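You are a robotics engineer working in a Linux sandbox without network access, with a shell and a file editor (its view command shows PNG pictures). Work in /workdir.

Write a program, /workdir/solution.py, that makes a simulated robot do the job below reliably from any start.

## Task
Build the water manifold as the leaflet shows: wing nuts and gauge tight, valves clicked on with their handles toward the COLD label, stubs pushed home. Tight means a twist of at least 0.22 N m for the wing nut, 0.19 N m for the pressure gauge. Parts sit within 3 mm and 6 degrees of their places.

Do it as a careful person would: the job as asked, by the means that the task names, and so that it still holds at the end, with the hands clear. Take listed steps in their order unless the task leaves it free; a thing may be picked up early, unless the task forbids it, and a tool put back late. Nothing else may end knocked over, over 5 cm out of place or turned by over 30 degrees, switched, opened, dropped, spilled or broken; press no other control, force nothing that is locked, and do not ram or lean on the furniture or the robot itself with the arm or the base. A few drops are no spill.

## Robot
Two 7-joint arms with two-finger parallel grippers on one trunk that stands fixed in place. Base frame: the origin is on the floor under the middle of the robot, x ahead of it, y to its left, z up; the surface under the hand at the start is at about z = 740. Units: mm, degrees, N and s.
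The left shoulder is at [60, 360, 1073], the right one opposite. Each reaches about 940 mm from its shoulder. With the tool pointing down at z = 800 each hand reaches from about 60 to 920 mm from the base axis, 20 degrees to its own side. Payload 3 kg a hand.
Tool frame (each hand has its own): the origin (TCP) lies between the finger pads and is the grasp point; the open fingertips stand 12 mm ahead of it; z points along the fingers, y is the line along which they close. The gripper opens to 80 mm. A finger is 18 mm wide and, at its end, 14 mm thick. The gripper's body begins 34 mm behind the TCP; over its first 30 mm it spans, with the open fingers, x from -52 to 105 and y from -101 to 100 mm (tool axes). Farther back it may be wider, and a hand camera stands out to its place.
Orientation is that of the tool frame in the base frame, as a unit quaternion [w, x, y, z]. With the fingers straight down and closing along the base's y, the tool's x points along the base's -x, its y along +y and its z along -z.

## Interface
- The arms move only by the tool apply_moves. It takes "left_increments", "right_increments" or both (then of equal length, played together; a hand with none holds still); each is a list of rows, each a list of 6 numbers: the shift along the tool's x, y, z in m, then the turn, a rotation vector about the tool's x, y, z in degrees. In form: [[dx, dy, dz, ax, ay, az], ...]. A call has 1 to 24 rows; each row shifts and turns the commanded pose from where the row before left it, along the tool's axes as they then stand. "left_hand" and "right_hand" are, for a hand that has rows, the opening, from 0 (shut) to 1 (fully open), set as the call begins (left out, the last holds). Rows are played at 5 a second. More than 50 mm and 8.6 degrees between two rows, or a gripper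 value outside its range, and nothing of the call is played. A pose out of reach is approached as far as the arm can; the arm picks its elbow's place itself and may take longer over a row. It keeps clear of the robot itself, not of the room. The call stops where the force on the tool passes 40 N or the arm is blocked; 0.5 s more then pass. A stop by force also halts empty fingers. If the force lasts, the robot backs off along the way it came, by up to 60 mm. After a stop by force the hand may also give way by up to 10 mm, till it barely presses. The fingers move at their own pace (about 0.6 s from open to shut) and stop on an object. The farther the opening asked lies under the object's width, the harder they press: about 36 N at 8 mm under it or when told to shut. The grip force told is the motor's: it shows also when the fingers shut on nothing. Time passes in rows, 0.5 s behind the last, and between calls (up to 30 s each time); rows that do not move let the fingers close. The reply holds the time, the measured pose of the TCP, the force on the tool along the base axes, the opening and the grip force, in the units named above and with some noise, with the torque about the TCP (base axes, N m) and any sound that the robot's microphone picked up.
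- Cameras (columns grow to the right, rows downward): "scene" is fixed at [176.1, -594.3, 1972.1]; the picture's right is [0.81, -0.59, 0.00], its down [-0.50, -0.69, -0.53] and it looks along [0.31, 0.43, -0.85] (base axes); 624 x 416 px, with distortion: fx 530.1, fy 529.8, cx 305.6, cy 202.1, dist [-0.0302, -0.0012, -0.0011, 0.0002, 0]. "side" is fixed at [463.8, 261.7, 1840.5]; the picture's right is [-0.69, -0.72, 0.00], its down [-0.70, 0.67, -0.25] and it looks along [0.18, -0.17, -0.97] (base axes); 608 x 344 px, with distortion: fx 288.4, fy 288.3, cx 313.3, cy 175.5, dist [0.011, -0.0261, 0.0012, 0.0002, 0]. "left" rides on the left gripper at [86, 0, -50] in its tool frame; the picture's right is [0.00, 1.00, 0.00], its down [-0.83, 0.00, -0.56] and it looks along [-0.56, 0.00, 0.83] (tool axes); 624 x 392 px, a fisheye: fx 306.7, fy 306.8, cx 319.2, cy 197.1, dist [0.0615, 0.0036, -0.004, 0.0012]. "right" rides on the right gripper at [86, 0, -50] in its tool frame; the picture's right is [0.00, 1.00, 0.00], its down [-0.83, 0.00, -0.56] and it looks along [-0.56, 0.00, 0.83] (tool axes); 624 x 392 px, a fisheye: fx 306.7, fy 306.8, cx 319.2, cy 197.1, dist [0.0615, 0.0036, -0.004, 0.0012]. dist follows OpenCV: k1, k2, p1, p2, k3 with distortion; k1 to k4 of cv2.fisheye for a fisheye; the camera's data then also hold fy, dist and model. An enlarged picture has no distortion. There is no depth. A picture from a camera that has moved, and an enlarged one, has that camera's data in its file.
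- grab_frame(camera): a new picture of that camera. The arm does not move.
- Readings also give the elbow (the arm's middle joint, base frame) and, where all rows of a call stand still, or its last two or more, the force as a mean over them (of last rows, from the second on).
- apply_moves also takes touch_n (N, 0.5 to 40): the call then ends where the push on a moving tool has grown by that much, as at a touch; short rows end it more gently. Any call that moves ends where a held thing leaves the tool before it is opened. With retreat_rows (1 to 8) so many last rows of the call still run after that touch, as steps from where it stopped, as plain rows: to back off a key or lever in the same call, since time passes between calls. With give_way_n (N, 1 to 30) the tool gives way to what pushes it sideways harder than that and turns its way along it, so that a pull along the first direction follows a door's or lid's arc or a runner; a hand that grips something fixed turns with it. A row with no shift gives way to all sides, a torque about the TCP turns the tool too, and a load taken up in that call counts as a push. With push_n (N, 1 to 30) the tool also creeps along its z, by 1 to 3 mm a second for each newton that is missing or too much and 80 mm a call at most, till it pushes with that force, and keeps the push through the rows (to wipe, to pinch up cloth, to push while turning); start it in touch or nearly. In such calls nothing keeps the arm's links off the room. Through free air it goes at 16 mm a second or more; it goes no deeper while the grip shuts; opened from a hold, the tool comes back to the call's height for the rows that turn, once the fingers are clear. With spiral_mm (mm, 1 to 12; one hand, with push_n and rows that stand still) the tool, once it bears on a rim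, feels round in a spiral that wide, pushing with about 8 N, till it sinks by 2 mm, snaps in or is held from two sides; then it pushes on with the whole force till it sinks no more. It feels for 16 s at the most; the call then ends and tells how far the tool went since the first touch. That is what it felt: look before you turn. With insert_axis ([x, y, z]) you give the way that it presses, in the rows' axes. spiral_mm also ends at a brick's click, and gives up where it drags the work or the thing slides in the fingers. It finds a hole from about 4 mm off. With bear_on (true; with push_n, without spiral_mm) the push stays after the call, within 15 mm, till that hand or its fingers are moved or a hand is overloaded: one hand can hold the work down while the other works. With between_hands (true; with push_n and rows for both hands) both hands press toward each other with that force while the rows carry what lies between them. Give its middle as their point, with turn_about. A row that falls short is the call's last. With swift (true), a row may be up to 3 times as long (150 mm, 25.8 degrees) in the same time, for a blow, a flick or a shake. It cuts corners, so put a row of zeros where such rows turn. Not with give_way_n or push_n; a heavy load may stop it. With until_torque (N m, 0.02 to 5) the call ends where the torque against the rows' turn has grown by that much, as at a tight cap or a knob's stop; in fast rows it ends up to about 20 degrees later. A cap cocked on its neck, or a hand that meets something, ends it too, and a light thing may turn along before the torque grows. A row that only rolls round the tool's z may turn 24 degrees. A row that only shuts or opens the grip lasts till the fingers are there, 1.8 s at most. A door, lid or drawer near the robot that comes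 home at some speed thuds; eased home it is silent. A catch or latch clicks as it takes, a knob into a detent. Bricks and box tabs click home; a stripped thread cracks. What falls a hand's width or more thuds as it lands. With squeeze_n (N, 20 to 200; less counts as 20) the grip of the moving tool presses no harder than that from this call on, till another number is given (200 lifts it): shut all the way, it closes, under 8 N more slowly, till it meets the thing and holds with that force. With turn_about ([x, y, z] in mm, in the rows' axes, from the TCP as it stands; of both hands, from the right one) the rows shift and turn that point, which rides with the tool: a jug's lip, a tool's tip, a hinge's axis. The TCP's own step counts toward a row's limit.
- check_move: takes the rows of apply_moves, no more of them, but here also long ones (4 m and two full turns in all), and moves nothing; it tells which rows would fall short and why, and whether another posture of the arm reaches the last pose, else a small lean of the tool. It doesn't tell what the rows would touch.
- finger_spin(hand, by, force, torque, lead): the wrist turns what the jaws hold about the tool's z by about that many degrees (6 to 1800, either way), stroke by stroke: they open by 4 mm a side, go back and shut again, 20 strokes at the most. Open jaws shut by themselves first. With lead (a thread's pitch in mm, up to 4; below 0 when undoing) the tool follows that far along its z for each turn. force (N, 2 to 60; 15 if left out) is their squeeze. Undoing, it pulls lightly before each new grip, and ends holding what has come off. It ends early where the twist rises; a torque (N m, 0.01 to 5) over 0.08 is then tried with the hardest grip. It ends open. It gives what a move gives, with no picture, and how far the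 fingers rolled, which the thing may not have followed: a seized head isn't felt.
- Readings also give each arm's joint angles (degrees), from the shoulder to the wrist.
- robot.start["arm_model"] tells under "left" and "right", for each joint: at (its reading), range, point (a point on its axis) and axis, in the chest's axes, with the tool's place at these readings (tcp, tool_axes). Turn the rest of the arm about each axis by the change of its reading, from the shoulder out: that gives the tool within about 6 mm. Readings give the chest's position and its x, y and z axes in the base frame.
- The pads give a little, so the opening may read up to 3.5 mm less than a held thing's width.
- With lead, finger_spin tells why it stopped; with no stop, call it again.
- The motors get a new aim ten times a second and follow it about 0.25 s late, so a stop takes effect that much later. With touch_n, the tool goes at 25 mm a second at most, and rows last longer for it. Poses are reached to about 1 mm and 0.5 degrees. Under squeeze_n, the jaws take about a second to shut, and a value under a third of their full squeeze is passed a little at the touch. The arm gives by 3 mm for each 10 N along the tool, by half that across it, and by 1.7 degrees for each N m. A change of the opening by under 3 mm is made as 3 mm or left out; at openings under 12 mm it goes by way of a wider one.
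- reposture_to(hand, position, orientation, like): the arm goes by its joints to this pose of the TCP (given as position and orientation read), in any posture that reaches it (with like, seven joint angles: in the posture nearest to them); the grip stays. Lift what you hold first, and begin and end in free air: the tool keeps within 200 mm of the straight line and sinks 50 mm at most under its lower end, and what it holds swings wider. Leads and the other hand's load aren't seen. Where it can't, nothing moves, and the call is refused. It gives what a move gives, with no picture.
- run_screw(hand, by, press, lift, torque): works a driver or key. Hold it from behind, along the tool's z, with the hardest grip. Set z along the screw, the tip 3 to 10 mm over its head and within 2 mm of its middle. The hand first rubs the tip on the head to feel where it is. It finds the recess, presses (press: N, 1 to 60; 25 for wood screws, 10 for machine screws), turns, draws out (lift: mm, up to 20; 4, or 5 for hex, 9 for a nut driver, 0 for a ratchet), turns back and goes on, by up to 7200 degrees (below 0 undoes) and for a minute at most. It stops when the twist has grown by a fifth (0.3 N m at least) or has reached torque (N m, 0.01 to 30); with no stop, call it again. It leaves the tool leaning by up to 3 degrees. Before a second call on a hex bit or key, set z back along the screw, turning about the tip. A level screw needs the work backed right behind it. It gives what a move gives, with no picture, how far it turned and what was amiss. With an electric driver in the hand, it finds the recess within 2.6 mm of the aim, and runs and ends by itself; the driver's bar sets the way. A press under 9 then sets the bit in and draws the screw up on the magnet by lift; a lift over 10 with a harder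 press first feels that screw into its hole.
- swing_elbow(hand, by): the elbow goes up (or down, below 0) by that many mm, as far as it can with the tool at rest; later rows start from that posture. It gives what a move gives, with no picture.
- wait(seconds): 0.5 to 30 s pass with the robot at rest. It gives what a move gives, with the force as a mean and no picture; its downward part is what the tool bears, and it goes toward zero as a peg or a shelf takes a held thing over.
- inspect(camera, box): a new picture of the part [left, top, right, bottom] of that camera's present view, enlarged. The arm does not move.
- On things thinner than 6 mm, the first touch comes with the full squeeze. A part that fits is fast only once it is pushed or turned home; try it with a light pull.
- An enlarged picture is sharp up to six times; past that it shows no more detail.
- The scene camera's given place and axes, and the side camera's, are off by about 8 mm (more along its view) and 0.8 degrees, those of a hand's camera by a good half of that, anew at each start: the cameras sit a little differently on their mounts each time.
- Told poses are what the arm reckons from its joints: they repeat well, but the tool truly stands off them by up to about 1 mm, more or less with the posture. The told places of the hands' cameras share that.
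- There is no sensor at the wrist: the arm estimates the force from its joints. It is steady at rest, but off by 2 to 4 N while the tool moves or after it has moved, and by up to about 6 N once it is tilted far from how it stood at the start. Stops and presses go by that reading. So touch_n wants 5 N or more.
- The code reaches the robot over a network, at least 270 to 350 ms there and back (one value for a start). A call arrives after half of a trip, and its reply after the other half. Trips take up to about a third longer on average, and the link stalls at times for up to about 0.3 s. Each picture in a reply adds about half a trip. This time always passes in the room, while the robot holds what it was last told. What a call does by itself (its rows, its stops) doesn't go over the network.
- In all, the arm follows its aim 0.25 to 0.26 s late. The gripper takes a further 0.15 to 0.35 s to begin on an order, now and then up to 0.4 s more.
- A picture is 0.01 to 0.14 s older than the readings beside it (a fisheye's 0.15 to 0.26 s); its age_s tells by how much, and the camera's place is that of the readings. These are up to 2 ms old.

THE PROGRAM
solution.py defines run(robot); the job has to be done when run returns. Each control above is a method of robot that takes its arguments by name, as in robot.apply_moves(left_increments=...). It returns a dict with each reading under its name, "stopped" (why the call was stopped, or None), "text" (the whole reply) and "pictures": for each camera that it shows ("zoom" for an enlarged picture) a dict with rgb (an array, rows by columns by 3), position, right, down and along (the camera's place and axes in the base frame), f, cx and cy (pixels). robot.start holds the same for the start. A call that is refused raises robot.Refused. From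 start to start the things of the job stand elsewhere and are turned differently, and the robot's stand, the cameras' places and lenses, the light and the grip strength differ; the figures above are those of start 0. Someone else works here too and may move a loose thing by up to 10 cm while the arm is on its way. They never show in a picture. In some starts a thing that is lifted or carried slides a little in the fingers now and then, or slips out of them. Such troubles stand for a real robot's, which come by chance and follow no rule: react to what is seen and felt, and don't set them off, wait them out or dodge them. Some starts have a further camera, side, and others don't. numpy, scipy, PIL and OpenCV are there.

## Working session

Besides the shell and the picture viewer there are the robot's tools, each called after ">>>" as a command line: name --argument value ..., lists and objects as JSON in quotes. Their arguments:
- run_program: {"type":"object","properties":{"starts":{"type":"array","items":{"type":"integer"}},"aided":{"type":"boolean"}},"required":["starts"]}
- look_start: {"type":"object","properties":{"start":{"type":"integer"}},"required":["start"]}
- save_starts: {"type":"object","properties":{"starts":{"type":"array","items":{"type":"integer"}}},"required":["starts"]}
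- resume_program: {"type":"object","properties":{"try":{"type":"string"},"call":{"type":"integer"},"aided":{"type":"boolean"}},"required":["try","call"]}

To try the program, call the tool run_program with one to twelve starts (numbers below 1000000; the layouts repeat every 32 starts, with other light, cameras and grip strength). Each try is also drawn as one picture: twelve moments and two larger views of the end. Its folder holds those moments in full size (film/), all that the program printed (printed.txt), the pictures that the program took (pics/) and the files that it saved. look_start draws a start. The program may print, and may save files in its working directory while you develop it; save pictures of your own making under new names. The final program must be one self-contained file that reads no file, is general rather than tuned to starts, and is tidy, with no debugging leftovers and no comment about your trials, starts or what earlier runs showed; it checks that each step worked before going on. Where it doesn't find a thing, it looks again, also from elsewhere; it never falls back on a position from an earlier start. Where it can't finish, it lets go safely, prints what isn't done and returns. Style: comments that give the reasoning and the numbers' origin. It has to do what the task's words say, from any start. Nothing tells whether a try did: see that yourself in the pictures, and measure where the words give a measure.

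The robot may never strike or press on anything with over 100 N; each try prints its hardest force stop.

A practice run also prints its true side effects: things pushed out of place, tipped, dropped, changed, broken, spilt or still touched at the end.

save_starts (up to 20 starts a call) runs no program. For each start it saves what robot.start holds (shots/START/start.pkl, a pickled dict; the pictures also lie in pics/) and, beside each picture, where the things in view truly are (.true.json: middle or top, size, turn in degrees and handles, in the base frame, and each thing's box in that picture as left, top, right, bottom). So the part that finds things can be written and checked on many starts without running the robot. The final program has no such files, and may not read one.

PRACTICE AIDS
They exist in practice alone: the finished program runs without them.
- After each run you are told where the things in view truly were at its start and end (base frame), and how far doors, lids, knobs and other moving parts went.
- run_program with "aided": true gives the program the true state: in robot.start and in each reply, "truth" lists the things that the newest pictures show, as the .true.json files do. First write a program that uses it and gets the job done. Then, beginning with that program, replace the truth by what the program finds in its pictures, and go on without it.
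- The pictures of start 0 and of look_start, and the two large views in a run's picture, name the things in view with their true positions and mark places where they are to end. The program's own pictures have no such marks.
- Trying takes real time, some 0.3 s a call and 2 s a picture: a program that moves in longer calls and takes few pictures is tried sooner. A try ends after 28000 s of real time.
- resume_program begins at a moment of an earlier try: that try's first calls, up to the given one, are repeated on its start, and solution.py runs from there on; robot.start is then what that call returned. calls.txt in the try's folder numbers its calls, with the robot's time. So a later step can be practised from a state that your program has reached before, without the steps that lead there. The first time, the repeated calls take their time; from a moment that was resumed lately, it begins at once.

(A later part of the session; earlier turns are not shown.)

>>> run_program --starts '[44,45,46,47,48,49,50,51,52,53,54,55]'

```text
start 44: the program ran to its end; ended at 41 s after 22 calls; force stops 0; side effects: none; picture: runs/025_start44/film.png
truly, at the start (base frame, mm): manifold backboard middle [661.0, 11.0, 775.0], turned -93.0 degrees; cold manifold middle [789.0, 5.0, 761.0], turned -91.0 degrees; pipe stub middle [812.0, -242.0, 793.0], turned -86.0 degrees; pipe stub middle [818.0, -334.0, 793.0], turned -86.0 degrees; pipe stub middle [821.0, -380.0, 793.0], turned -86.0 degrees; hot manifold middle [851.0, 10.0, 761.0], turned -92.0 degrees; pipe stub middle [815.0, -288.0, 793.0], turned -86.0 degrees; pipe stub middle [824.0, -426.0, 793.0], turned -86.0 degrees; clamp strap middle [632.0, -251.0, 748.0], turned -95.0 degrees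; clamp strap middle [687.0, -509.0, 748.0], turned 109.0 degrees; shutoff valve middle [819.0, 276.0, 751.0], turned 163.0 degrees; shutoff valve middle [482.0, 161.0, 751.0], turned -166.0 degrees; shutoff valve middle [583.0, 480.0, 751.0], turned 163.0 degrees; shutoff valve middle [590.0, 281.0, 761.0], turned 95.0 degrees; shutoff valve middle [519.0, 71.0, 751.0], turned 69.0 degrees; wing nut middle [548.0, -330.0, 749.0], turned 97.0 degrees
truly, at the end (base frame, mm): manifold backboard middle [661.0, 11.0, 775.0], turned -93.0 degrees; cold manifold middle [789.0, 5.0, 761.0], turned -91.0 degrees; pipe stub middle [812.0, -242.0, 793.0], turned -86.0 degrees; pipe stub middle [818.0, -334.0, 793.0], turned -86.0 degrees; pipe stub middle [821.0, -380.0, 793.0], turned -86.0 degrees; hot manifold middle [851.0, 10.0, 761.0], turned -92.0 degrees; pipe stub middle [815.0, -288.0, 793.0], turned -86.0 degrees; pipe stub middle [824.0, -426.0, 793.0], turned -86.0 degrees; clamp strap middle [632.0, -251.0, 748.0], turned -95.0 degrees; clamp strap middle [687.0, -509.0, 748.0], turned 109.0 degrees; shutoff valve middle [819.0, 276.0, 751.0], turned 163.0 degrees; shutoff valve middle [482.0, 161.0, 751.0], turned -166.0 degrees; shutoff valve middle [583.0, 480.0, 751.0], turned 163.0 degrees; shutoff valve middle [590.0, 281.0, 761.0], turned 95.0 degrees; shutoff valve middle [519.0, 71.0, 751.0], turned 69.0 degrees; wing nut middle [548.0, -330.0, 749.0], turned 97.0 degrees

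start 45: the program ran to its end; ended at 41 s after 22 calls; force stops 0; side effects: none; picture: runs/025_start45/film.png
truly, at the start (base frame, mm): manifold backboard middle [488.0, -7.0, 775.0], turned -175.0 degrees; cold manifold middle [740.0, 0.0, 761.0], turned -103.0 degrees; pipe stub middle [650.0, -191.0, 793.0], turned -82.0 degrees; pipe stub middle [663.0, -282.0, 793.0], turned -82.0 degrees; pipe stub middle [669.0, -328.0, 793.0], turned -82.0 degrees; hot manifold middle [833.0, -41.0, 761.0], turned 92.0 degrees; pipe stub middle [656.0, -237.0, 793.0], turned -82.0 degrees; pipe stub middle [676.0, -373.0, 793.0], turned -82.0 degrees; clamp strap middle [484.0, -292.0, 748.0], turned -14.0 degrees; clamp strap middle [839.0, -366.0, 748.0], turned 50.0 degrees; shutoff valve middle [486.0, 291.0, 751.0], turned -10.0 degrees; shutoff valve middle [562.0, 374.0, 761.0], turned 47.0 degrees; shutoff valve middle [641.0, 183.0, 751.0], turned 113.0 degrees; shutoff valve middle [665.0, 406.0, 751.0], turned -140.0 degrees; shutoff valve middle [459.0, 368.0, 751.0], turned -73.0 degrees; wing nut middle [570.0, -328.0, 749.0], turned 73.0 degrees
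truly, at the end (base frame, mm): manifold backboard middle [488.0, -7.0, 775.0], turned -175.0 degrees; cold manifold middle [740.0, 0.0, 761.0], turned -103.0 degrees; pipe stub middle [650.0, -191.0, 793.0], turned -82.0 degrees; pipe stub middle [663.0, -282.0, 793.0], turned -82.0 degrees; pipe stub middle [669.0, -328.0, 793.0], turned -82.0 degrees; hot manifold middle [833.0, -41.0, 761.0], turned 92.0 degrees; pipe stub middle [656.0, -237.0, 793.0], turned -82.0 degrees; pipe stub middle [676.0, -373.0, 793.0], turned -82.0 degrees; clamp strap middle [484.0, -292.0, 748.0], turned -14.0 degrees; clamp strap middle [839.0, -366.0, 748.0], turned 50.0 degrees; shutoff valve middle [486.0, 291.0, 751.0], turned -10.0 degrees; shutoff valve middle [562.0, 374.0, 761.0], turned 47.0 degrees; shutoff valve middle [641.0, 183.0, 751.0], turned 113.0 degrees; shutoff valve middle [665.0, 406.0, 751.0], turned -140.0 degrees; shutoff valve middle [459.0, 368.0, 751.0], turned -73.0 degrees; wing nut middle [570.0, -328.0, 749.0], turned 73.0 degrees

start 46: the program ran to its end; ended at 42 s after 22 calls; force stops 0; side effects: none; picture: runs/025_start46/film.png
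truly, at the start (base frame, mm): manifold backboard middle [511.0, -9.0, 775.0], turned 176.0 degrees; cold manifold middle [756.0, -25.0, 761.0], turned -92.0 degrees; pipe stub middle [762.0, -220.0, 793.0], turned -94.0 degrees; pipe stub middle [755.0, -312.0, 793.0], turned -94.0 degrees; pipe stub middle [751.0, -358.0, 793.0], turned -94.0 degrees; hot manifold middle [821.0, -27.0, 761.0], turned -92.0 degrees; pipe stub middle [758.0, -266.0, 793.0], turned -94.0 degrees; pipe stub middle [748.0, -404.0, 793.0], turned -94.0 degrees; clamp strap middle [504.0, -245.0, 748.0], turned -46.0 degrees; clamp strap middle [662.0, -372.0, 748.0], turned -22.0 degrees; shutoff valve middle [455.0, 275.0, 751.0], turned 139.0 degrees; shutoff valve middle [624.0, 244.0, 751.0], turned -32.0 degrees; shutoff valve middle [528.0, 303.0, 761.0], turned 17.0 degrees; shutoff valve middle [801.0, 154.0, 751.0], turned -35.0 degrees; shutoff valve middle [424.0, 171.0, 751.0], turned 16.0 degrees; wing nut middle [600.0, -200.0, 749.0], turned -161.0 degrees
truly, at the end (base frame, mm): manifold backboard middle [511.0, -9.0, 775.0], turned 176.0 degrees; cold manifold middle [756.0, -25.0, 761.0], turned -92.0 degrees; pipe stub middle [762.0, -220.0, 793.0], turned -94.0 degrees; pipe stub middle [755.0, -312.0, 793.0], turned -94.0 degrees; pipe stub middle [751.0, -358.0, 793.0], turned -94.0 degrees; hot manifold middle [821.0, -27.0, 761.0], turned -92.0 degrees; pipe stub middle [758.0, -266.0, 793.0], turned -94.0 degrees; pipe stub middle [748.0, -404.0, 793.0], turned -94.0 degrees; clamp strap middle [504.0, -245.0, 748.0], turned -46.0 degrees; clamp strap middle [662.0, -372.0, 748.0], turned -22.0 degrees; shutoff valve middle [455.0, 275.0, 751.0], turned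 139.0 degrees; shutoff valve middle [624.0, 244.0, 751.0], turned -32.0 degrees; shutoff valve middle [528.0, 303.0, 761.0], turned 17.0 degrees; shutoff valve middle [801.0, 154.0, 751.0], turned -35.0 degrees; shutoff valve middle [424.0, 171.0, 751.0], turned 16.0 degrees; wing nut middle [600.0, -200.0, 749.0], turned -161.0 degrees

start 47: the program ran to its end; ended at 43 s after 22 calls; force stops 0; side effects: none; picture: runs/025_start47/film.png
truly, at the start (base frame, mm): manifold backboard middle [660.0, 28.0, 775.0], turned -91.0 degrees; cold manifold middle [797.0, 134.0, 761.0], turned -95.0 degrees; pipe stub middle [695.0, -206.0, 793.0], turned -90.0 degrees; pipe stub middle [696.0, -298.0, 793.0], turned -90.0 degrees; pipe stub middle [696.0, -344.0, 793.0], turned -90.0 degrees; hot manifold middle [878.0, 149.0, 761.0], turned 82.0 degrees; pipe stub middle [696.0, -252.0, 793.0], turned -90.0 degrees; pipe stub middle [696.0, -390.0, 793.0], turned -90.0 degrees; clamp strap middle [392.0, -336.0, 748.0], turned -103.0 degrees; clamp strap middle [496.0, -6.0, 748.0], turned 153.0 degrees; shutoff valve middle [648.0, 536.0, 751.0], turned 38.0 degrees; shutoff valve middle [601.0, 333.0, 761.0], turned -92.0 degrees; shutoff valve middle [716.0, 457.0, 751.0], turned 103.0 degrees; shutoff valve middle [516.0, 318.0, 751.0], turned 164.0 degrees; shutoff valve middle [500.0, 429.0, 751.0], turned 9.0 degrees; wing nut middle [846.0, -248.0, 749.0], turned -166.0 degrees
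truly, at the end (base frame, mm): manifold backboard middle [660.0, 28.0, 775.0], turned -91.0 degrees; cold manifold middle [797.0, 134.0, 761.0], turned -95.0 degrees; pipe stub middle [695.0, -206.0, 793.0], turned -90.0 degrees; pipe stub middle [696.0, -298.0, 793.0], turned -90.0 degrees; pipe stub middle [696.0, -344.0, 793.0], turned -90.0 degrees; hot manifold middle [878.0, 149.0, 761.0], turned 82.0 degrees; pipe stub middle [696.0, -252.0, 793.0], turned -90.0 degrees; pipe stub middle [696.0, -390.0, 793.0], turned -90.0 degrees; clamp strap middle [392.0, -336.0, 748.0], turned -103.0 degrees; clamp strap middle [496.0, -6.0, 748.0], turned 153.0 degrees; shutoff valve middle [648.0, 536.0, 751.0], turned 38.0 degrees; shutoff valve middle [601.0, 333.0, 761.0], turned -92.0 degrees; shutoff valve middle [716.0, 457.0, 751.0], turned 103.0 degrees; shutoff valve middle [516.0, 318.0, 751.0], turned 164.0 degrees; shutoff valve middle [500.0, 429.0, 751.0], turned 9.0 degrees; wing nut middle [846.0, -248.0, 749.0], turned -166.0 degrees

start 48: the program ran to its end; ended at 43 s after 22 calls; force stops 0; side effects: none; picture: runs/025_start48/film.png
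truly, at the start (base frame, mm): manifold backboard middle [597.0, -22.0, 775.0], turned -92.0 degrees; cold manifold middle [740.0, -28.0, 761.0], turned -87.0 degrees; pipe stub middle [594.0, -272.0, 793.0], turned -92.0 degrees; pipe stub middle [591.0, -364.0, 793.0], turned -92.0 degrees; pipe stub middle [589.0, -410.0, 793.0], turned -92.0 degrees; hot manifold middle [815.0, -48.0, 761.0], turned -93.0 degrees; pipe stub middle [593.0, -318.0, 793.0], turned -92.0 degrees; pipe stub middle [587.0, -456.0, 793.0], turned -92.0 degrees; clamp strap middle [815.0, -360.0, 748.0], turned 48.0 degrees; clamp strap middle [461.0, -386.0, 748.0], turned 67.0 degrees; shutoff valve middle [666.0, 177.0, 751.0], turned -52.0 degrees; shutoff valve middle [449.0, 350.0, 751.0], turned 16.0 degrees; shutoff valve middle [758.0, 346.0, 751.0], turned -13.0 degrees; shutoff valve middle [778.0, 212.0, 751.0], turned 133.0 degrees; shutoff valve middle [449.0, 161.0, 751.0], turned -109.0 degrees; wing nut middle [400.0, -100.0, 749.0], turned 4.0 degrees
truly, at the end (base frame, mm): manifold backboard middle [597.0, -22.0, 775.0], turned -92.0 degrees; cold manifold middle [740.0, -28.0, 761.0], turned -87.0 degrees; pipe stub middle [594.0, -272.0, 793.0], turned -92.0 degrees; pipe stub middle [591.0, -364.0, 793.0], turned -92.0 degrees; pipe stub middle [589.0, -410.0, 793.0], turned -92.0 degrees; hot manifold middle [815.0, -48.0, 761.0], turned -93.0 degrees; pipe stub middle [593.0, -318.0, 793.0], turned -92.0 degrees; pipe stub middle [587.0, -456.0, 793.0], turned -92.0 degrees; clamp strap middle [815.0, -360.0, 748.0], turned 48.0 degrees; clamp strap middle [461.0, -386.0, 748.0], turned 67.0 degrees; shutoff valve middle [666.0, 177.0, 751.0], turned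 -52.0 degrees; shutoff valve middle [449.0, 350.0, 751.0], turned 16.0 degrees; shutoff valve middle [758.0, 346.0, 751.0], turned -13.0 degrees; shutoff valve middle [778.0, 212.0, 751.0], turned 133.0 degrees; shutoff valve middle [449.0, 161.0, 751.0], turned -109.0 degrees; wing nut middle [400.0, -100.0, 749.0], turned 4.0 degrees

start 49: the program ran to its end; ended at 42 s after 22 calls; force stops 0; side effects: none; picture: runs/025_start49/film.png
truly, at the start (base frame, mm): manifold backboard middle [536.0, 4.0, 775.0], turned 93.0 degrees; cold manifold middle [702.0, -23.0, 761.0], turned -81.0 degrees; pipe stub middle [678.0, -220.0, 793.0], turned -106.0 degrees; pipe stub middle [653.0, -308.0, 793.0], turned -106.0 degrees; pipe stub middle [640.0, -353.0, 793.0], turned -106.0 degrees; hot manifold middle [780.0, 16.0, 761.0], turned -91.0 degrees; pipe stub middle [665.0, -264.0, 793.0], turned -106.0 degrees; pipe stub middle [628.0, -397.0, 793.0], turned -106.0 degrees; clamp strap middle [456.0, -347.0, 748.0], turned -23.0 degrees; clamp strap middle [678.0, -521.0, 748.0], turned -80.0 degrees; shutoff valve middle [442.0, 362.0, 751.0], turned 115.0 degrees; shutoff valve middle [482.0, 276.0, 751.0], turned 75.0 degrees; shutoff valve middle [667.0, 363.0, 751.0], turned 26.0 degrees; shutoff valve middle [572.0, 473.0, 751.0], turned -8.0 degrees; shutoff valve middle [719.0, 393.0, 751.0], turned 51.0 degrees; wing nut middle [783.0, -176.0, 749.0], turned -151.0 degrees
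truly, at the end (base frame, mm): manifold backboard middle [536.0, 4.0, 775.0], turned 93.0 degrees; cold manifold middle [702.0, -23.0, 761.0], turned -81.0 degrees; pipe stub middle [678.0, -220.0, 793.0], turned -106.0 degrees; pipe stub middle [653.0, -308.0, 793.0], turned -106.0 degrees; pipe stub middle [640.0, -353.0, 793.0], turned -106.0 degrees; hot manifold middle [780.0, 16.0, 761.0], turned -91.0 degrees; pipe stub middle [665.0, -264.0, 793.0], turned -106.0 degrees; pipe stub middle [628.0, -397.0, 793.0], turned -106.0 degrees; clamp strap middle [456.0, -347.0, 748.0], turned -23.0 degrees; clamp strap middle [678.0, -521.0, 748.0], turned -80.0 degrees; shutoff valve middle [442.0, 362.0, 751.0], turned 115.0 degrees; shutoff valve middle [482.0, 276.0, 751.0], turned 75.0 degrees; shutoff valve middle [667.0, 363.0, 751.0], turned 26.0 degrees; shutoff valve middle [572.0, 473.0, 751.0], turned -8.0 degrees; shutoff valve middle [719.0, 393.0, 751.0], turned 51.0 degrees; wing nut middle [783.0, -176.0, 749.0], turned -151.0 degrees

start 50: the program ran to its end; ended at 41 s after 22 calls; force stops 0; side effects: none; picture: runs/025_start50/film.png
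truly, at the start (base frame, mm): manifold backboard middle [582.0, -64.0, 775.0], turned -98.0 degrees; cold manifold middle [793.0, -21.0, 761.0], turned -87.0 degrees; pipe stub middle [764.0, -267.0, 793.0], turned -87.0 degrees; pipe stub middle [768.0, -359.0, 793.0], turned -87.0 degrees; pipe stub middle [771.0, -405.0, 793.0], turned -87.0 degrees; hot manifold middle [857.0, -9.0, 761.0], turned -93.0 degrees; pipe stub middle [766.0, -313.0, 793.0], turned -87.0 degrees; pipe stub middle [773.0, -450.0, 793.0], turned -87.0 degrees; clamp strap middle [729.0, -48.0, 748.0], turned 167.0 degrees; clamp strap middle [895.0, -324.0, 748.0], turned -171.0 degrees; shutoff valve middle [605.0, 384.0, 763.0], turned 60.0 degrees; shutoff valve middle [734.0, 356.0, 751.0], turned 159.0 degrees; shutoff valve middle [851.0, 220.0, 751.0], turned 146.0 degrees; shutoff valve middle [563.0, 271.0, 753.0], turned -26.0 degrees; shutoff valve middle [677.0, 428.0, 751.0], turned 83.0 degrees; wing nut middle [672.0, -455.0, 749.0], turned 113.0 degrees
truly, at the end (base frame, mm): manifold backboard middle [582.0, -64.0, 775.0], turned -98.0 degrees; cold manifold middle [793.0, -21.0, 761.0], turned -87.0 degrees; pipe stub middle [764.0, -267.0, 793.0], turned -87.0 degrees; pipe stub middle [768.0, -359.0, 793.0], turned -87.0 degrees; pipe stub middle [771.0, -405.0, 793.0], turned -87.0 degrees; hot manifold middle [857.0, -9.0, 761.0], turned -93.0 degrees; pipe stub middle [766.0, -313.0, 793.0], turned -87.0 degrees; pipe stub middle [773.0, -450.0, 793.0], turned -87.0 degrees; clamp strap middle [729.0, -48.0, 748.0], turned 167.0 degrees; clamp strap middle [895.0, -324.0, 748.0], turned -171.0 degrees; shutoff valve middle [605.0, 384.0, 763.0], turned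 60.0 degrees; shutoff valve middle [734.0, 356.0, 751.0], turned 159.0 degrees; shutoff valve middle [851.0, 220.0, 751.0], turned 146.0 degrees; shutoff valve middle [563.0, 271.0, 753.0], turned -26.0 degrees; shutoff valve middle [677.0, 428.0, 751.0], turned 83.0 degrees; wing nut middle [672.0, -455.0, 749.0], turned 113.0 degrees

start 51: the program ran to its end; ended at 42 s after 22 calls; force stops 0; side effects: none; picture: runs/025_start51/film.png
truly, at the start (base frame, mm): manifold backboard middle [658.0, -3.0, 775.0], turned -87.0 degrees; cold manifold middle [785.0, 18.0, 761.0], turned -90.0 degrees; pipe stub middle [693.0, -267.0, 793.0], turned -77.0 degrees; pipe stub middle [714.0, -357.0, 793.0], turned -77.0 degrees; pipe stub middle [724.0, -401.0, 793.0], turned -77.0 degrees; hot manifold middle [864.0, -35.0, 761.0], turned -97.0 degrees; pipe stub middle [703.0, -312.0, 793.0], turned -77.0 degrees; pipe stub middle [735.0, -446.0, 793.0], turned -77.0 degrees; clamp strap middle [489.0, -162.0, 748.0], turned 179.0 degrees; clamp strap middle [930.0, -372.0, 748.0], turned -104.0 degrees; shutoff valve middle [839.0, 222.0, 751.0], turned -36.0 degrees; shutoff valve middle [484.0, 167.0, 751.0], turned -131.0 degrees; shutoff valve middle [681.0, 395.0, 757.0], turned 23.0 degrees; shutoff valve middle [494.0, 267.0, 751.0], turned -7.0 degrees; shutoff valve middle [597.0, 381.0, 763.0], turned -107.0 degrees; wing nut middle [549.0, -324.0, 749.0], turned 13.0 degrees
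truly, at the end (base frame, mm): manifold backboard middle [658.0, -3.0, 775.0], turned -87.0 degrees; cold manifold middle [785.0, 18.0, 761.0], turned -90.0 degrees; pipe stub middle [693.0, -267.0, 793.0], turned -77.0 degrees; pipe stub middle [714.0, -357.0, 793.0], turned -77.0 degrees; pipe stub middle [724.0, -401.0, 793.0], turned -77.0 degrees; hot manifold middle [864.0, -35.0, 761.0], turned -97.0 degrees; pipe stub middle [703.0, -312.0, 793.0], turned -77.0 degrees; pipe stub middle [735.0, -446.0, 793.0], turned -77.0 degrees; clamp strap middle [489.0, -162.0, 748.0], turned 179.0 degrees; clamp strap middle [930.0, -372.0, 748.0], turned -104.0 degrees; shutoff valve middle [839.0, 222.0, 751.0], turned -36.0 degrees; shutoff valve middle [484.0, 167.0, 751.0], turned -131.0 degrees; shutoff valve middle [681.0, 395.0, 757.0], turned 23.0 degrees; shutoff valve middle [494.0, 267.0, 751.0], turned -7.0 degrees; shutoff valve middle [597.0, 381.0, 763.0], turned -107.0 degrees; wing nut middle [549.0, -324.0, 749.0], turned 13.0 degrees

start 52: the program ran to its end; ended at 45 s after 22 calls; force stops 0; side effects: none; picture: runs/025_start52/film.png
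truly, at the start (base frame, mm): manifold backboard middle [490.0, -24.0, 775.0], turned -33.0 degrees; cold manifold middle [728.0, 16.0, 761.0], turned -89.0 degrees; pipe stub middle [774.0, -193.0, 793.0], turned -73.0 degrees; pipe stub middle [801.0, -281.0, 793.0], turned -73.0 degrees; pipe stub middle [814.0, -325.0, 793.0], turned -73.0 degrees; hot manifold middle [838.0, 94.0, 761.0], turned -96.0 degrees; pipe stub middle [788.0, -237.0, 793.0], turned -73.0 degrees; pipe stub middle [828.0, -369.0, 793.0], turned -73.0 degrees; clamp strap middle [638.0, -499.0, 748.0], turned 52.0 degrees; clamp strap middle [532.0, -426.0, 748.0], turned 23.0 degrees; shutoff valve middle [506.0, 425.0, 753.0], turned 115.0 degrees; shutoff valve middle [574.0, 418.0, 751.0], turned 3.0 degrees; shutoff valve middle [462.0, 297.0, 763.0], turned 139.0 degrees; shutoff valve middle [663.0, 324.0, 751.0], turned 89.0 degrees; shutoff valve middle [393.0, 347.0, 751.0], turned -128.0 degrees; wing nut middle [884.0, -448.0, 749.0], turned -52.0 degrees
truly, at the end (base frame, mm): manifold backboard middle [490.0, -24.0, 775.0], turned -33.0 degrees; cold manifold middle [728.0, 16.0, 761.0], turned -89.0 degrees; pipe stub middle [774.0, -193.0, 793.0], turned -73.0 degrees; pipe stub middle [801.0, -281.0, 793.0], turned -73.0 degrees; pipe stub middle [814.0, -325.0, 793.0], turned -73.0 degrees; hot manifold middle [838.0, 94.0, 761.0], turned -96.0 degrees; pipe stub middle [788.0, -237.0, 793.0], turned -73.0 degrees; pipe stub middle [828.0, -369.0, 793.0], turned -73.0 degrees; clamp strap middle [638.0, -499.0, 748.0], turned 52.0 degrees; clamp strap middle [532.0, -426.0, 748.0], turned 23.0 degrees; shutoff valve middle [506.0, 425.0, 753.0], turned 115.0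 degrees; shutoff valve middle [574.0, 418.0, 751.0], turned 3.0 degrees; shutoff valve middle [462.0, 297.0, 763.0], turned 139.0 degrees; shutoff valve middle [663.0, 324.0, 751.0], turned 89.0 degrees; shutoff valve middle [393.0, 347.0, 751.0], turned -128.0 degrees; wing nut middle [884.0, -448.0, 749.0], turned -52.0 degrees

start 53: the program ran to its end; ended at 43 s after 22 calls; force stops 0; side effects: none; picture: runs/025_start53/film.png
truly, at the start (base frame, mm): manifold backboard middle [541.0, -72.0, 775.0], turned 4.0 degrees; cold manifold middle [791.0, -70.0, 761.0], turned -82.0 degrees; pipe stub middle [796.0, -340.0, 793.0], turned -94.0 degrees; pipe stub middle [790.0, -432.0, 793.0], turned -94.0 degrees; pipe stub middle [787.0, -478.0, 793.0], turned -94.0 degrees; hot manifold middle [889.0, -37.0, 761.0], turned -85.0 degrees; pipe stub middle [793.0, -386.0, 793.0], turned -94.0 degrees; pipe stub middle [784.0, -524.0, 793.0], turned -94.0 degrees; clamp strap middle [619.0, -251.0, 748.0], turned 22.0 degrees; clamp strap middle [457.0, -301.0, 748.0], turned 143.0 degrees; shutoff valve middle [622.0, 180.0, 756.0], turned 127.0 degrees; shutoff valve middle [798.0, 264.0, 751.0], turned -24.0 degrees; shutoff valve middle [743.0, 355.0, 757.0], turned 49.0 degrees; shutoff valve middle [690.0, 265.0, 761.0], turned -161.0 degrees; shutoff valve middle [548.0, 56.0, 751.0], turned -31.0 degrees; wing nut middle [904.0, -259.0, 749.0], turned -125.0 degrees
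truly, at the end (base frame, mm): manifold backboard middle [541.0, -72.0, 775.0], turned 4.0 degrees; cold manifold middle [791.0, -70.0, 761.0], turned -82.0 degrees; pipe stub middle [796.0, -340.0, 793.0], turned -94.0 degrees; pipe stub middle [790.0, -432.0, 793.0], turned -94.0 degrees; pipe stub middle [787.0, -478.0, 793.0], turned -94.0 degrees; hot manifold middle [889.0, -37.0, 761.0], turned -85.0 degrees; pipe stub middle [793.0, -386.0, 793.0], turned -94.0 degrees; pipe stub middle [784.0, -524.0, 793.0], turned -94.0 degrees; clamp strap middle [619.0, -251.0, 748.0], turned 22.0 degrees; clamp strap middle [457.0, -301.0, 748.0], turned 143.0 degrees; shutoff valve middle [622.0, 180.0, 756.0], turned 127.0 degrees; shutoff valve middle [798.0, 264.0, 751.0], turned -24.0 degrees; shutoff valve middle [743.0, 355.0, 757.0], turned 49.0 degrees; shutoff valve middle [690.0, 265.0, 761.0], turned -161.0 degrees; shutoff valve middle [548.0, 56.0, 751.0], turned -31.0 degrees; wing nut middle [904.0, -259.0, 749.0], turned -125.0 degrees

start 54: the program ran to its end; ended at 41 s after 22 calls; force stops 0; side effects: none; picture: runs/025_start54/film.png
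truly, at the start (base frame, mm): manifold backboard middle [600.0, 100.0, 775.0], turned -90.0 degrees; cold manifold middle [744.0, 159.0, 761.0], turned -91.0 degrees; pipe stub middle [716.0, -145.0, 793.0], turned -94.0 degrees; pipe stub middle [708.0, -237.0, 793.0], turned -94.0 degrees; pipe stub middle [705.0, -283.0, 793.0], turned -94.0 degrees; hot manifold middle [823.0, 8.0, 761.0], turned 98.0 degrees; pipe stub middle [712.0, -191.0, 793.0], turned -94.0 degrees; pipe stub middle [701.0, -329.0, 793.0], turned -94.0 degrees; clamp strap middle [368.0, 37.0, 748.0], turned 130.0 degrees; clamp strap middle [590.0, -197.0, 748.0], turned 173.0 degrees; shutoff valve middle [559.0, 560.0, 751.0], turned -118.0 degrees; shutoff valve middle [549.0, 446.0, 761.0], turned 142.0 degrees; shutoff valve middle [749.0, 399.0, 751.0], turned -103.0 degrees; shutoff valve middle [671.0, 484.0, 751.0], turned 9.0 degrees; shutoff valve middle [563.0, 322.0, 761.0], turned -131.0 degrees; wing nut middle [453.0, -185.0, 749.0], turned 143.0 degrees
truly, at the end (base frame, mm): manifold backboard middle [600.0, 100.0, 775.0], turned -90.0 degrees; cold manifold middle [744.0, 159.0, 761.0], turned -91.0 degrees; pipe stub middle [716.0, -145.0, 793.0], turned -94.0 degrees; pipe stub middle [708.0, -237.0, 793.0], turned -94.0 degrees; pipe stub middle [705.0, -283.0, 793.0], turned -94.0 degrees; hot manifold middle [823.0, 8.0, 761.0], turned 98.0 degrees; pipe stub middle [712.0, -191.0, 793.0], turned -94.0 degrees; pipe stub middle [701.0, -329.0, 793.0], turned -94.0 degrees; clamp strap middle [368.0, 37.0, 748.0], turned 130.0 degrees; clamp strap middle [590.0, -197.0, 748.0], turned 173.0 degrees; shutoff valve middle [559.0, 560.0, 751.0], turned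 -118.0 degrees; shutoff valve middle [549.0, 446.0, 761.0], turned 142.0 degrees; shutoff valve middle [749.0, 399.0, 751.0], turned -103.0 degrees; shutoff valve middle [671.0, 484.0, 751.0], turned 9.0 degrees; shutoff valve middle [563.0, 322.0, 761.0], turned -131.0 degrees; wing nut middle [453.0, -185.0, 749.0], turned 143.0 degrees

start 55: the program ran to its end; ended at 42 s after 22 calls; force stops 0; side effects: none; picture: runs/025_start55/film.png
truly, at the start (base frame, mm): manifold backboard middle [514.0, -123.0, 775.0], turned -152.0 degrees; cold manifold middle [779.0, -132.0, 761.0], turned -86.0 degrees; pipe stub middle [733.0, -383.0, 793.0], turned -96.0 degrees; pipe stub middle [723.0, -475.0, 793.0], turned -96.0 degrees; pipe stub middle [718.0, -521.0, 793.0], turned -96.0 degrees; hot manifold middle [878.0, 38.0, 761.0], turned 83.0 degrees; pipe stub middle [728.0, -429.0, 793.0], turned -96.0 degrees; pipe stub middle [714.0, -566.0, 793.0], turned -96.0 degrees; clamp strap middle [509.0, -329.0, 748.0], turned -112.0 degrees; clamp strap middle [586.0, -518.0, 748.0], turned -106.0 degrees; shutoff valve middle [749.0, 111.0, 751.0], turned 94.0 degrees; shutoff valve middle [500.0, 94.0, 751.0], turned 24.0 degrees; shutoff valve middle [703.0, 324.0, 751.0], turned 165.0 degrees; shutoff valve middle [517.0, 319.0, 751.0], turned -99.0 degrees; shutoff valve middle [639.0, 374.0, 760.0], turned -1.0 degrees; wing nut middle [827.0, -418.0, 749.0], turned 30.0 degrees
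truly, at the end (base frame, mm): manifold backboard middle [514.0, -123.0, 775.0], turned -152.0 degrees; cold manifold middle [779.0, -132.0, 761.0], turned -86.0 degrees; pipe stub middle [733.0, -383.0, 793.0], turned -96.0 degrees; pipe stub middle [723.0, -475.0, 793.0], turned -96.0 degrees; pipe stub middle [718.0, -521.0, 793.0], turned -96.0 degrees; hot manifold middle [878.0, 38.0, 761.0], turned 83.0 degrees; pipe stub middle [728.0, -429.0, 793.0], turned -96.0 degrees; pipe stub middle [714.0, -566.0, 793.0], turned -96.0 degrees; clamp strap middle [509.0, -329.0, 748.0], turned -112.0 degrees; clamp strap middle [586.0, -518.0, 748.0], turned -106.0 degrees; shutoff valve middle [749.0, 111.0, 751.0], turned 94.0 degrees; shutoff valve middle [500.0, 94.0, 751.0], turned 24.0 degrees; shutoff valve middle [703.0, 324.0, 751.0], turned 165.0 degrees; shutoff valve middle [517.0, 319.0, 751.0], turned -99.0 degrees; shutoff valve middle [639.0, 374.0, 760.0], turned -1.0 degrees; wing nut middle [827.0, -418.0, 749.0], turned 30.0 degrees
```

>>> run_program --starts '[56,57,58,59,60,61,62,63]'

```text
start 56: the program ran to its end; ended at 42 s after 22 calls; force stops 0; side effects: none; picture: runs/026_start56/film.png
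truly, at the start (base frame, mm): manifold backboard middle [600.0, 50.0, 775.0], turned -90.0 degrees; cold manifold middle [726.0, 73.0, 761.0], turned -92.0 degrees; pipe stub middle [696.0, -176.0, 793.0], turned -92.0 degrees; pipe stub middle [693.0, -268.0, 793.0], turned -92.0 degrees; pipe stub middle [692.0, -314.0, 793.0], turned -92.0 degrees; hot manifold middle [824.0, 204.0, 761.0], turned -95.0 degrees; pipe stub middle [695.0, -222.0, 793.0], turned -92.0 degrees; pipe stub middle [691.0, -359.0, 793.0], turned -92.0 degrees; clamp strap middle [829.0, -98.0, 748.0], turned 95.0 degrees; clamp strap middle [433.0, -356.0, 748.0], turned 45.0 degrees; shutoff valve middle [500.0, 309.0, 763.0], turned -71.0 degrees; shutoff valve middle [450.0, 108.0, 751.0], turned 141.0 degrees; shutoff valve middle [440.0, 295.0, 751.0], turned 68.0 degrees; shutoff valve middle [700.0, 433.0, 751.0], turned -109.0 degrees; shutoff valve middle [543.0, 531.0, 756.0], turned 32.0 degrees; wing nut middle [841.0, -355.0, 749.0], turned -28.0 degrees
truly, at the end (base frame, mm): manifold backboard middle [600.0, 50.0, 775.0], turned -90.0 degrees; cold manifold middle [726.0, 73.0, 761.0], turned -92.0 degrees; pipe stub middle [696.0, -176.0, 793.0], turned -92.0 degrees; pipe stub middle [693.0, -268.0, 793.0], turned -92.0 degrees; pipe stub middle [692.0, -314.0, 793.0], turned -92.0 degrees; hot manifold middle [824.0, 204.0, 761.0], turned -95.0 degrees; pipe stub middle [695.0, -222.0, 793.0], turned -92.0 degrees; pipe stub middle [691.0, -359.0, 793.0], turned -92.0 degrees; clamp strap middle [829.0, -98.0, 748.0], turned 95.0 degrees; clamp strap middle [433.0, -356.0, 748.0], turned 45.0 degrees; shutoff valve middle [500.0, 309.0, 763.0], turned -71.0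 degrees; shutoff valve middle [450.0, 108.0, 751.0], turned 141.0 degrees; shutoff valve middle [440.0, 295.0, 751.0], turned 68.0 degrees; shutoff valve middle [700.0, 433.0, 751.0], turned -109.0 degrees; shutoff valve middle [543.0, 531.0, 756.0], turned 32.0 degrees; wing nut middle [841.0, -355.0, 749.0], turned -28.0 degrees

start 57: the program ran to its end; ended at 40 s after 22 calls; force stops 0; side effects: none; picture: runs/026_start57/film.png
truly, at the start (base frame, mm): manifold backboard middle [659.0, -1.0, 775.0], turned -88.0 degrees; cold manifold middle [785.0, 18.0, 761.0], turned -90.0 degrees; pipe stub middle [766.0, -230.0, 793.0], turned -98.0 degrees; pipe stub middle [754.0, -321.0, 793.0], turned -98.0 degrees; pipe stub middle [748.0, -367.0, 793.0], turned -98.0 degrees; hot manifold middle [866.0, 125.0, 761.0], turned 79.0 degrees; pipe stub middle [760.0, -276.0, 793.0], turned -98.0 degrees; pipe stub middle [742.0, -413.0, 793.0], turned -98.0 degrees; clamp strap middle [451.0, -402.0, 748.0], turned 129.0 degrees; clamp strap middle [875.0, -208.0, 748.0], turned 151.0 degrees; shutoff valve middle [527.0, 492.0, 751.0], turned 146.0 degrees; shutoff valve middle [700.0, 418.0, 752.0], turned 158.0 degrees; shutoff valve middle [703.0, 367.0, 752.0], turned -21.0 degrees; shutoff valve middle [533.0, 305.0, 763.0], turned 72.0 degrees; shutoff valve middle [523.0, 14.0, 751.0], turned -149.0 degrees; wing nut middle [463.0, -59.0, 749.0], turned -90.0 degrees
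truly, at the end (base frame, mm): manifold backboard middle [659.0, -1.0, 775.0], turned -88.0 degrees; cold manifold middle [785.0, 18.0, 761.0], turned -90.0 degrees; pipe stub middle [766.0, -230.0, 793.0], turned -98.0 degrees; pipe stub middle [754.0, -321.0, 793.0], turned -98.0 degrees; pipe stub middle [748.0, -367.0, 793.0], turned -98.0 degrees; hot manifold middle [866.0, 125.0, 761.0], turned 79.0 degrees; pipe stub middle [760.0, -276.0, 793.0], turned -98.0 degrees; pipe stub middle [742.0, -413.0, 793.0], turned -98.0 degrees; clamp strap middle [451.0, -402.0, 748.0], turned 129.0 degrees; clamp strap middle [875.0, -208.0, 748.0], turned 151.0 degrees; shutoff valve middle [527.0, 492.0, 751.0], turned 146.0 degrees; shutoff valve middle [700.0, 418.0, 752.0], turned 158.0 degrees; shutoff valve middle [703.0, 367.0, 752.0], turned -21.0 degrees; shutoff valve middle [533.0, 305.0, 763.0], turned 72.0 degrees; shutoff valve middle [523.0, 14.0, 751.0], turned -149.0 degrees; wing nut middle [463.0, -59.0, 749.0], turned -90.0 degrees

start 58: the program ran to its end; ended at 40 s after 22 calls; force stops 0; side effects: none; picture: runs/026_start58/film.png
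truly, at the start (base frame, mm): manifold backboard middle [577.0, 42.0, 775.0], turned -173.0 degrees; cold manifold middle [801.0, 16.0, 761.0], turned -90.0 degrees; pipe stub middle [790.0, -271.0, 793.0], turned -103.0 degrees; pipe stub middle [770.0, -361.0, 793.0], turned -103.0 degrees; pipe stub middle [760.0, -406.0, 793.0], turned -103.0 degrees; hot manifold middle [875.0, -82.0, 761.0], turned -82.0 degrees; pipe stub middle [780.0, -316.0, 793.0], turned -103.0 degrees; pipe stub middle [750.0, -451.0, 793.0], turned -103.0 degrees; clamp strap middle [618.0, -215.0, 748.0], turned 16.0 degrees; clamp strap middle [513.0, -305.0, 748.0], turned 5.0 degrees; shutoff valve middle [741.0, 209.0, 751.0], turned 71.0 degrees; shutoff valve middle [501.0, 284.0, 751.0], turned 10.0 degrees; shutoff valve middle [522.0, 445.0, 751.0], turned 122.0 degrees; shutoff valve middle [687.0, 363.0, 753.0], turned 22.0 degrees; shutoff valve middle [624.0, 493.0, 751.0], turned 64.0 degrees; wing nut middle [746.0, -141.0, 749.0], turned -92.0 degrees
truly, at the end (base frame, mm): manifold backboard middle [577.0, 42.0, 775.0], turned -173.0 degrees; cold manifold middle [801.0, 16.0, 761.0], turned -90.0 degrees; pipe stub middle [790.0, -271.0, 793.0], turned -103.0 degrees; pipe stub middle [770.0, -361.0, 793.0], turned -103.0 degrees; pipe stub middle [760.0, -406.0, 793.0], turned -103.0 degrees; hot manifold middle [875.0, -82.0, 761.0], turned -82.0 degrees; pipe stub middle [780.0, -316.0, 793.0], turned -103.0 degrees; pipe stub middle [750.0, -451.0, 793.0], turned -103.0 degrees; clamp strap middle [618.0, -215.0, 748.0], turned 16.0 degrees; clamp strap middle [513.0, -305.0, 748.0], turned 5.0 degrees; shutoff valve middle [741.0, 209.0, 751.0],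 turned 71.0 degrees; shutoff valve middle [501.0, 284.0, 751.0], turned 10.0 degrees; shutoff valve middle [522.0, 445.0, 751.0], turned 122.0 degrees; shutoff valve middle [687.0, 363.0, 753.0], turned 22.0 degrees; shutoff valve middle [624.0, 493.0, 751.0], turned 64.0 degrees; wing nut middle [746.0, -141.0, 749.0], turned -92.0 degrees

start 59: the program ran to its end; ended at 43 s after 22 calls; force stops 0; side effects: none; picture: runs/026_start59/film.png
truly, at the start (base frame, mm): manifold backboard middle [534.0, -131.0, 775.0], turned -86.0 degrees; cold manifold middle [743.0, -41.0, 761.0], turned -92.0 degrees; pipe stub middle [697.0, -296.0, 793.0], turned -89.0 degrees; pipe stub middle [698.0, -388.0, 793.0], turned -89.0 degrees; pipe stub middle [699.0, -434.0, 793.0], turned -89.0 degrees; hot manifold middle [825.0, 21.0, 761.0], turned 79.0 degrees; pipe stub middle [697.0, -342.0, 793.0], turned -89.0 degrees; pipe stub middle [700.0, -480.0, 793.0], turned -89.0 degrees; clamp strap middle [587.0, -490.0, 748.0], turned 158.0 degrees; clamp strap middle [562.0, -359.0, 748.0], turned -82.0 degrees; shutoff valve middle [463.0, 435.0, 751.0], turned -32.0 degrees; shutoff valve middle [475.0, 127.0, 751.0], turned 164.0 degrees; shutoff valve middle [806.0, 233.0, 751.0], turned 58.0 degrees; shutoff valve middle [495.0, 286.0, 755.0], turned 141.0 degrees; shutoff valve middle [683.0, -73.0, 751.0], turned -63.0 degrees; wing nut middle [380.0, -247.0, 749.0], turned -73.0 degrees
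truly, at the end (base frame, mm): manifold backboard middle [534.0, -131.0, 775.0], turned -86.0 degrees; cold manifold middle [743.0, -41.0, 761.0], turned -92.0 degrees; pipe stub middle [697.0, -296.0, 793.0], turned -89.0 degrees; pipe stub middle [698.0, -388.0, 793.0], turned -89.0 degrees; pipe stub middle [699.0, -434.0, 793.0], turned -89.0 degrees; hot manifold middle [825.0, 21.0, 761.0], turned 79.0 degrees; pipe stub middle [697.0, -342.0, 793.0], turned -89.0 degrees; pipe stub middle [700.0, -480.0, 793.0], turned -89.0 degrees; clamp strap middle [587.0, -490.0, 748.0], turned 158.0 degrees; clamp strap middle [562.0, -359.0, 748.0], turned -82.0 degrees; shutoff valve middle [463.0, 435.0, 751.0], turned -32.0 degrees; shutoff valve middle [475.0, 127.0, 751.0], turned 164.0 degrees; shutoff valve middle [806.0, 233.0, 751.0], turned 58.0 degrees; shutoff valve middle [495.0, 286.0, 755.0], turned 141.0 degrees; shutoff valve middle [683.0, -73.0, 751.0], turned -63.0 degrees; wing nut middle [380.0, -247.0, 749.0], turned -73.0 degrees

start 60: the program ran to its end; ended at 44 s after 22 calls; force stops 0; side effects: none; picture: runs/026_start60/film.png
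truly, at the start (base frame, mm): manifold backboard middle [467.0, -25.0, 775.0], turned -26.0 degrees; cold manifold middle [733.0, -3.0, 761.0], turned -91.0 degrees; pipe stub middle [674.0, -236.0, 793.0], turned -77.0 degrees; pipe stub middle [695.0, -326.0, 793.0], turned -77.0 degrees; pipe stub middle [706.0, -370.0, 793.0], turned -77.0 degrees; hot manifold middle [827.0, -3.0, 761.0], turned -96.0 degrees; pipe stub middle [685.0, -281.0, 793.0], turned -77.0 degrees; pipe stub middle [716.0, -415.0, 793.0], turned -77.0 degrees; clamp strap middle [413.0, -253.0, 748.0], turned -163.0 degrees; clamp strap middle [829.0, -315.0, 748.0], turned -125.0 degrees; shutoff valve middle [681.0, 180.0, 751.0], turned -12.0 degrees; shutoff valve middle [452.0, 449.0, 751.0], turned -122.0 degrees; shutoff valve middle [539.0, 370.0, 756.0], turned 54.0 degrees; shutoff valve middle [732.0, 387.0, 751.0], turned 43.0 degrees; shutoff valve middle [591.0, 162.0, 751.0], turned -19.0 degrees; wing nut middle [579.0, -437.0, 749.0], turned 20.0 degrees
truly, at the end (base frame, mm): manifold backboard middle [467.0, -25.0, 775.0], turned -26.0 degrees; cold manifold middle [733.0, -3.0, 761.0], turned -91.0 degrees; pipe stub middle [674.0, -236.0, 793.0], turned -77.0 degrees; pipe stub middle [695.0, -326.0, 793.0], turned -77.0 degrees; pipe stub middle [706.0, -370.0, 793.0], turned -77.0 degrees; hot manifold middle [827.0, -3.0, 761.0], turned -96.0 degrees; pipe stub middle [685.0, -281.0, 793.0], turned -77.0 degrees; pipe stub middle [716.0, -415.0, 793.0], turned -77.0 degrees; clamp strap middle [413.0, -253.0, 748.0], turned -163.0 degrees; clamp strap middle [829.0, -315.0, 748.0], turned -125.0 degrees; shutoff valve middle [681.0, 180.0, 751.0],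 turned -12.0 degrees; shutoff valve middle [452.0, 449.0, 751.0], turned -122.0 degrees; shutoff valve middle [539.0, 370.0, 756.0], turned 54.0 degrees; shutoff valve middle [732.0, 387.0, 751.0], turned 43.0 degrees; shutoff valve middle [591.0, 162.0, 751.0], turned -19.0 degrees; wing nut middle [579.0, -437.0, 749.0], turned 20.0 degrees

start 61: the program ran to its end; ended at 44 s after 22 calls; force stops 0; side effects: none; picture: runs/026_start61/film.png
truly, at the start (base frame, mm): manifold backboard middle [651.0, -85.0, 775.0], turned -89.0 degrees; cold manifold middle [783.0, -87.0, 761.0], turned -89.0 degrees; pipe stub middle [756.0, -324.0, 793.0], turned -91.0 degrees; pipe stub middle [755.0, -416.0, 793.0], turned -91.0 degrees; pipe stub middle [754.0, -462.0, 793.0], turned -91.0 degrees; hot manifold middle [861.0, -68.0, 761.0], turned -101.0 degrees; pipe stub middle [755.0, -370.0, 793.0], turned -91.0 degrees; pipe stub middle [753.0, -508.0, 793.0], turned -91.0 degrees; clamp strap middle [376.0, -370.0, 748.0], turned -99.0 degrees; clamp strap middle [643.0, -374.0, 748.0], turned 165.0 degrees; shutoff valve middle [527.0, 90.0, 751.0], turned 5.0 degrees; shutoff valve middle [496.0, -144.0, 751.0], turned 120.0 degrees; shutoff valve middle [658.0, 326.0, 760.0], turned 54.0 degrees; shutoff valve middle [784.0, 257.0, 751.0], turned -9.0 degrees; shutoff valve middle [715.0, 274.0, 751.0], turned 159.0 degrees; wing nut middle [648.0, -617.0, 749.0], turned -47.0 degrees
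truly, at the end (base frame, mm): manifold backboard middle [651.0, -85.0, 775.0], turned -89.0 degrees; cold manifold middle [783.0, -87.0, 761.0], turned -89.0 degrees; pipe stub middle [756.0, -324.0, 793.0], turned -91.0 degrees; pipe stub middle [755.0, -416.0, 793.0], turned -91.0 degrees; pipe stub middle [754.0, -462.0, 793.0], turned -91.0 degrees; hot manifold middle [861.0, -68.0, 761.0], turned -101.0 degrees; pipe stub middle [755.0, -370.0, 793.0], turned -91.0 degrees; pipe stub middle [753.0, -508.0, 793.0], turned -91.0 degrees; clamp strap middle [376.0, -370.0, 748.0], turned -99.0 degrees; clamp strap middle [643.0, -374.0, 748.0], turned 165.0 degrees; shutoff valve middle [527.0, 90.0, 751.0], turned 5.0 degrees; shutoff valve middle [496.0, -144.0, 751.0], turned 120.0 degrees; shutoff valve middle [658.0, 326.0, 760.0], turned 54.0 degrees; shutoff valve middle [784.0, 257.0, 751.0], turned -9.0 degrees; shutoff valve middle [715.0, 274.0, 751.0], turned 159.0 degrees; wing nut middle [648.0, -617.0, 749.0], turned -47.0 degrees

start 62: the program ran to its end; ended at 40 s after 22 calls; force stops 0; side effects: none; picture: runs/026_start62/film.png
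truly, at the start (base frame, mm): manifold backboard middle [529.0, -127.0, 775.0], turned -1.0 degrees; cold manifold middle [756.0, -27.0, 761.0], turned -91.0 degrees; pipe stub middle [755.0, -288.0, 793.0], turned -90.0 degrees; pipe stub middle [755.0, -380.0, 793.0], turned -90.0 degrees; pipe stub middle [756.0, -426.0, 793.0], turned -90.0 degrees; hot manifold middle [869.0, -236.0, 761.0], turned -91.0 degrees; pipe stub middle [755.0, -334.0, 793.0], turned -90.0 degrees; pipe stub middle [756.0, -472.0, 793.0], turned -90.0 degrees; clamp strap middle [617.0, -315.0, 748.0], turned -122.0 degrees; clamp strap middle [601.0, -424.0, 748.0], turned 66.0 degrees; shutoff valve middle [592.0, 156.0, 761.0], turned -58.0 degrees; shutoff valve middle [497.0, 322.0, 751.0], turned 141.0 degrees; shutoff valve middle [645.0, 424.0, 751.0], turned -151.0 degrees; shutoff valve middle [695.0, 78.0, 751.0], turned -19.0 degrees; shutoff valve middle [498.0, 215.0, 751.0], turned -63.0 degrees; wing nut middle [547.0, -515.0, 749.0], turned -114.0 degrees
truly, at the end (base frame, mm): manifold backboard middle [529.0, -127.0, 775.0], turned -1.0 degrees; cold manifold middle [756.0, -27.0, 761.0], turned -91.0 degrees; pipe stub middle [755.0, -288.0, 793.0], turned -90.0 degrees; pipe stub middle [755.0, -380.0, 793.0], turned -90.0 degrees; pipe stub middle [756.0, -426.0, 793.0], turned -90.0 degrees; hot manifold middle [869.0, -236.0, 761.0], turned -91.0 degrees; pipe stub middle [755.0, -334.0, 793.0], turned -90.0 degrees; pipe stub middle [756.0, -472.0, 793.0], turned -90.0 degrees; clamp strap middle [617.0, -315.0, 748.0], turned -122.0 degrees; clamp strap middle [601.0, -424.0, 748.0], turned 66.0 degrees; shutoff valve middle [592.0, 156.0, 761.0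], turned -58.0 degrees; shutoff valve middle [497.0, 322.0, 751.0], turned 141.0 degrees; shutoff valve middle [645.0, 424.0, 751.0], turned -151.0 degrees; shutoff valve middle [695.0, 78.0, 751.0], turned -19.0 degrees; shutoff valve middle [498.0, 215.0, 751.0], turned -63.0 degrees; wing nut middle [547.0, -515.0, 749.0], turned -114.0 degrees

start 63: the program ran to its end; ended at 42 s after 22 calls; force stops 0; side effects: none; picture: runs/026_start63/film.png
truly, at the start (base frame, mm): manifold backboard middle [507.0, 34.0, 775.0], turned 161.0 degrees; cold manifold middle [733.0, 62.0, 761.0], turned 88.0 degrees; pipe stub middle [716.0, -162.0, 793.0], turned -90.0 degrees; pipe stub middle [716.0, -254.0, 793.0], turned -90.0 degrees; pipe stub middle [717.0, -300.0, 793.0], turned -90.0 degrees; hot manifold middle [817.0, 66.0, 761.0], turned 97.0 degrees; pipe stub middle [716.0, -208.0, 793.0], turned -90.0 degrees; pipe stub middle [717.0, -346.0, 793.0], turned -90.0 degrees; clamp strap middle [480.0, -141.0, 748.0], turned 85.0 degrees; clamp strap middle [824.0, -293.0, 748.0], turned 141.0 degrees; shutoff valve middle [565.0, 303.0, 761.0], turned -163.0 degrees; shutoff valve middle [613.0, 500.0, 751.0], turned 69.0 degrees; shutoff valve middle [464.0, 213.0, 751.0], turned -82.0 degrees; shutoff valve middle [503.0, 398.0, 756.0], turned -108.0 degrees; shutoff valve middle [628.0, 263.0, 757.0], turned -61.0 degrees; wing nut middle [523.0, -203.0, 749.0], turned -100.0 degrees
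truly, at the end (base frame, mm): manifold backboard middle [507.0, 34.0, 775.0], turned 161.0 degrees; cold manifold middle [733.0, 62.0, 761.0], turned 88.0 degrees; pipe stub middle [716.0, -162.0, 793.0], turned -90.0 degrees; pipe stub middle [716.0, -254.0, 793.0], turned -90.0 degrees; pipe stub middle [717.0, -300.0, 793.0], turned -90.0 degrees; hot manifold middle [817.0, 66.0, 761.0], turned 97.0 degrees; pipe stub middle [716.0, -208.0, 793.0], turned -90.0 degrees; pipe stub middle [717.0, -346.0, 793.0], turned -90.0 degrees; clamp strap middle [480.0, -141.0, 748.0], turned 85.0 degrees; clamp strap middle [824.0, -293.0, 748.0], turned 141.0 degrees; shutoff valve middle [565.0, 303.0, 761.0], turned -163.0 degrees; shutoff valve middle [613.0, 500.0, 751.0], turned 69.0 degrees; shutoff valve middle [464.0, 213.0, 751.0], turned -82.0 degrees; shutoff valve middle [503.0, 398.0, 756.0], turned -108.0 degrees; shutoff valve middle [628.0, 263.0, 757.0], turned -61.0 degrees; wing nut middle [523.0, -203.0, 749.0], turned -100.0 degrees
```

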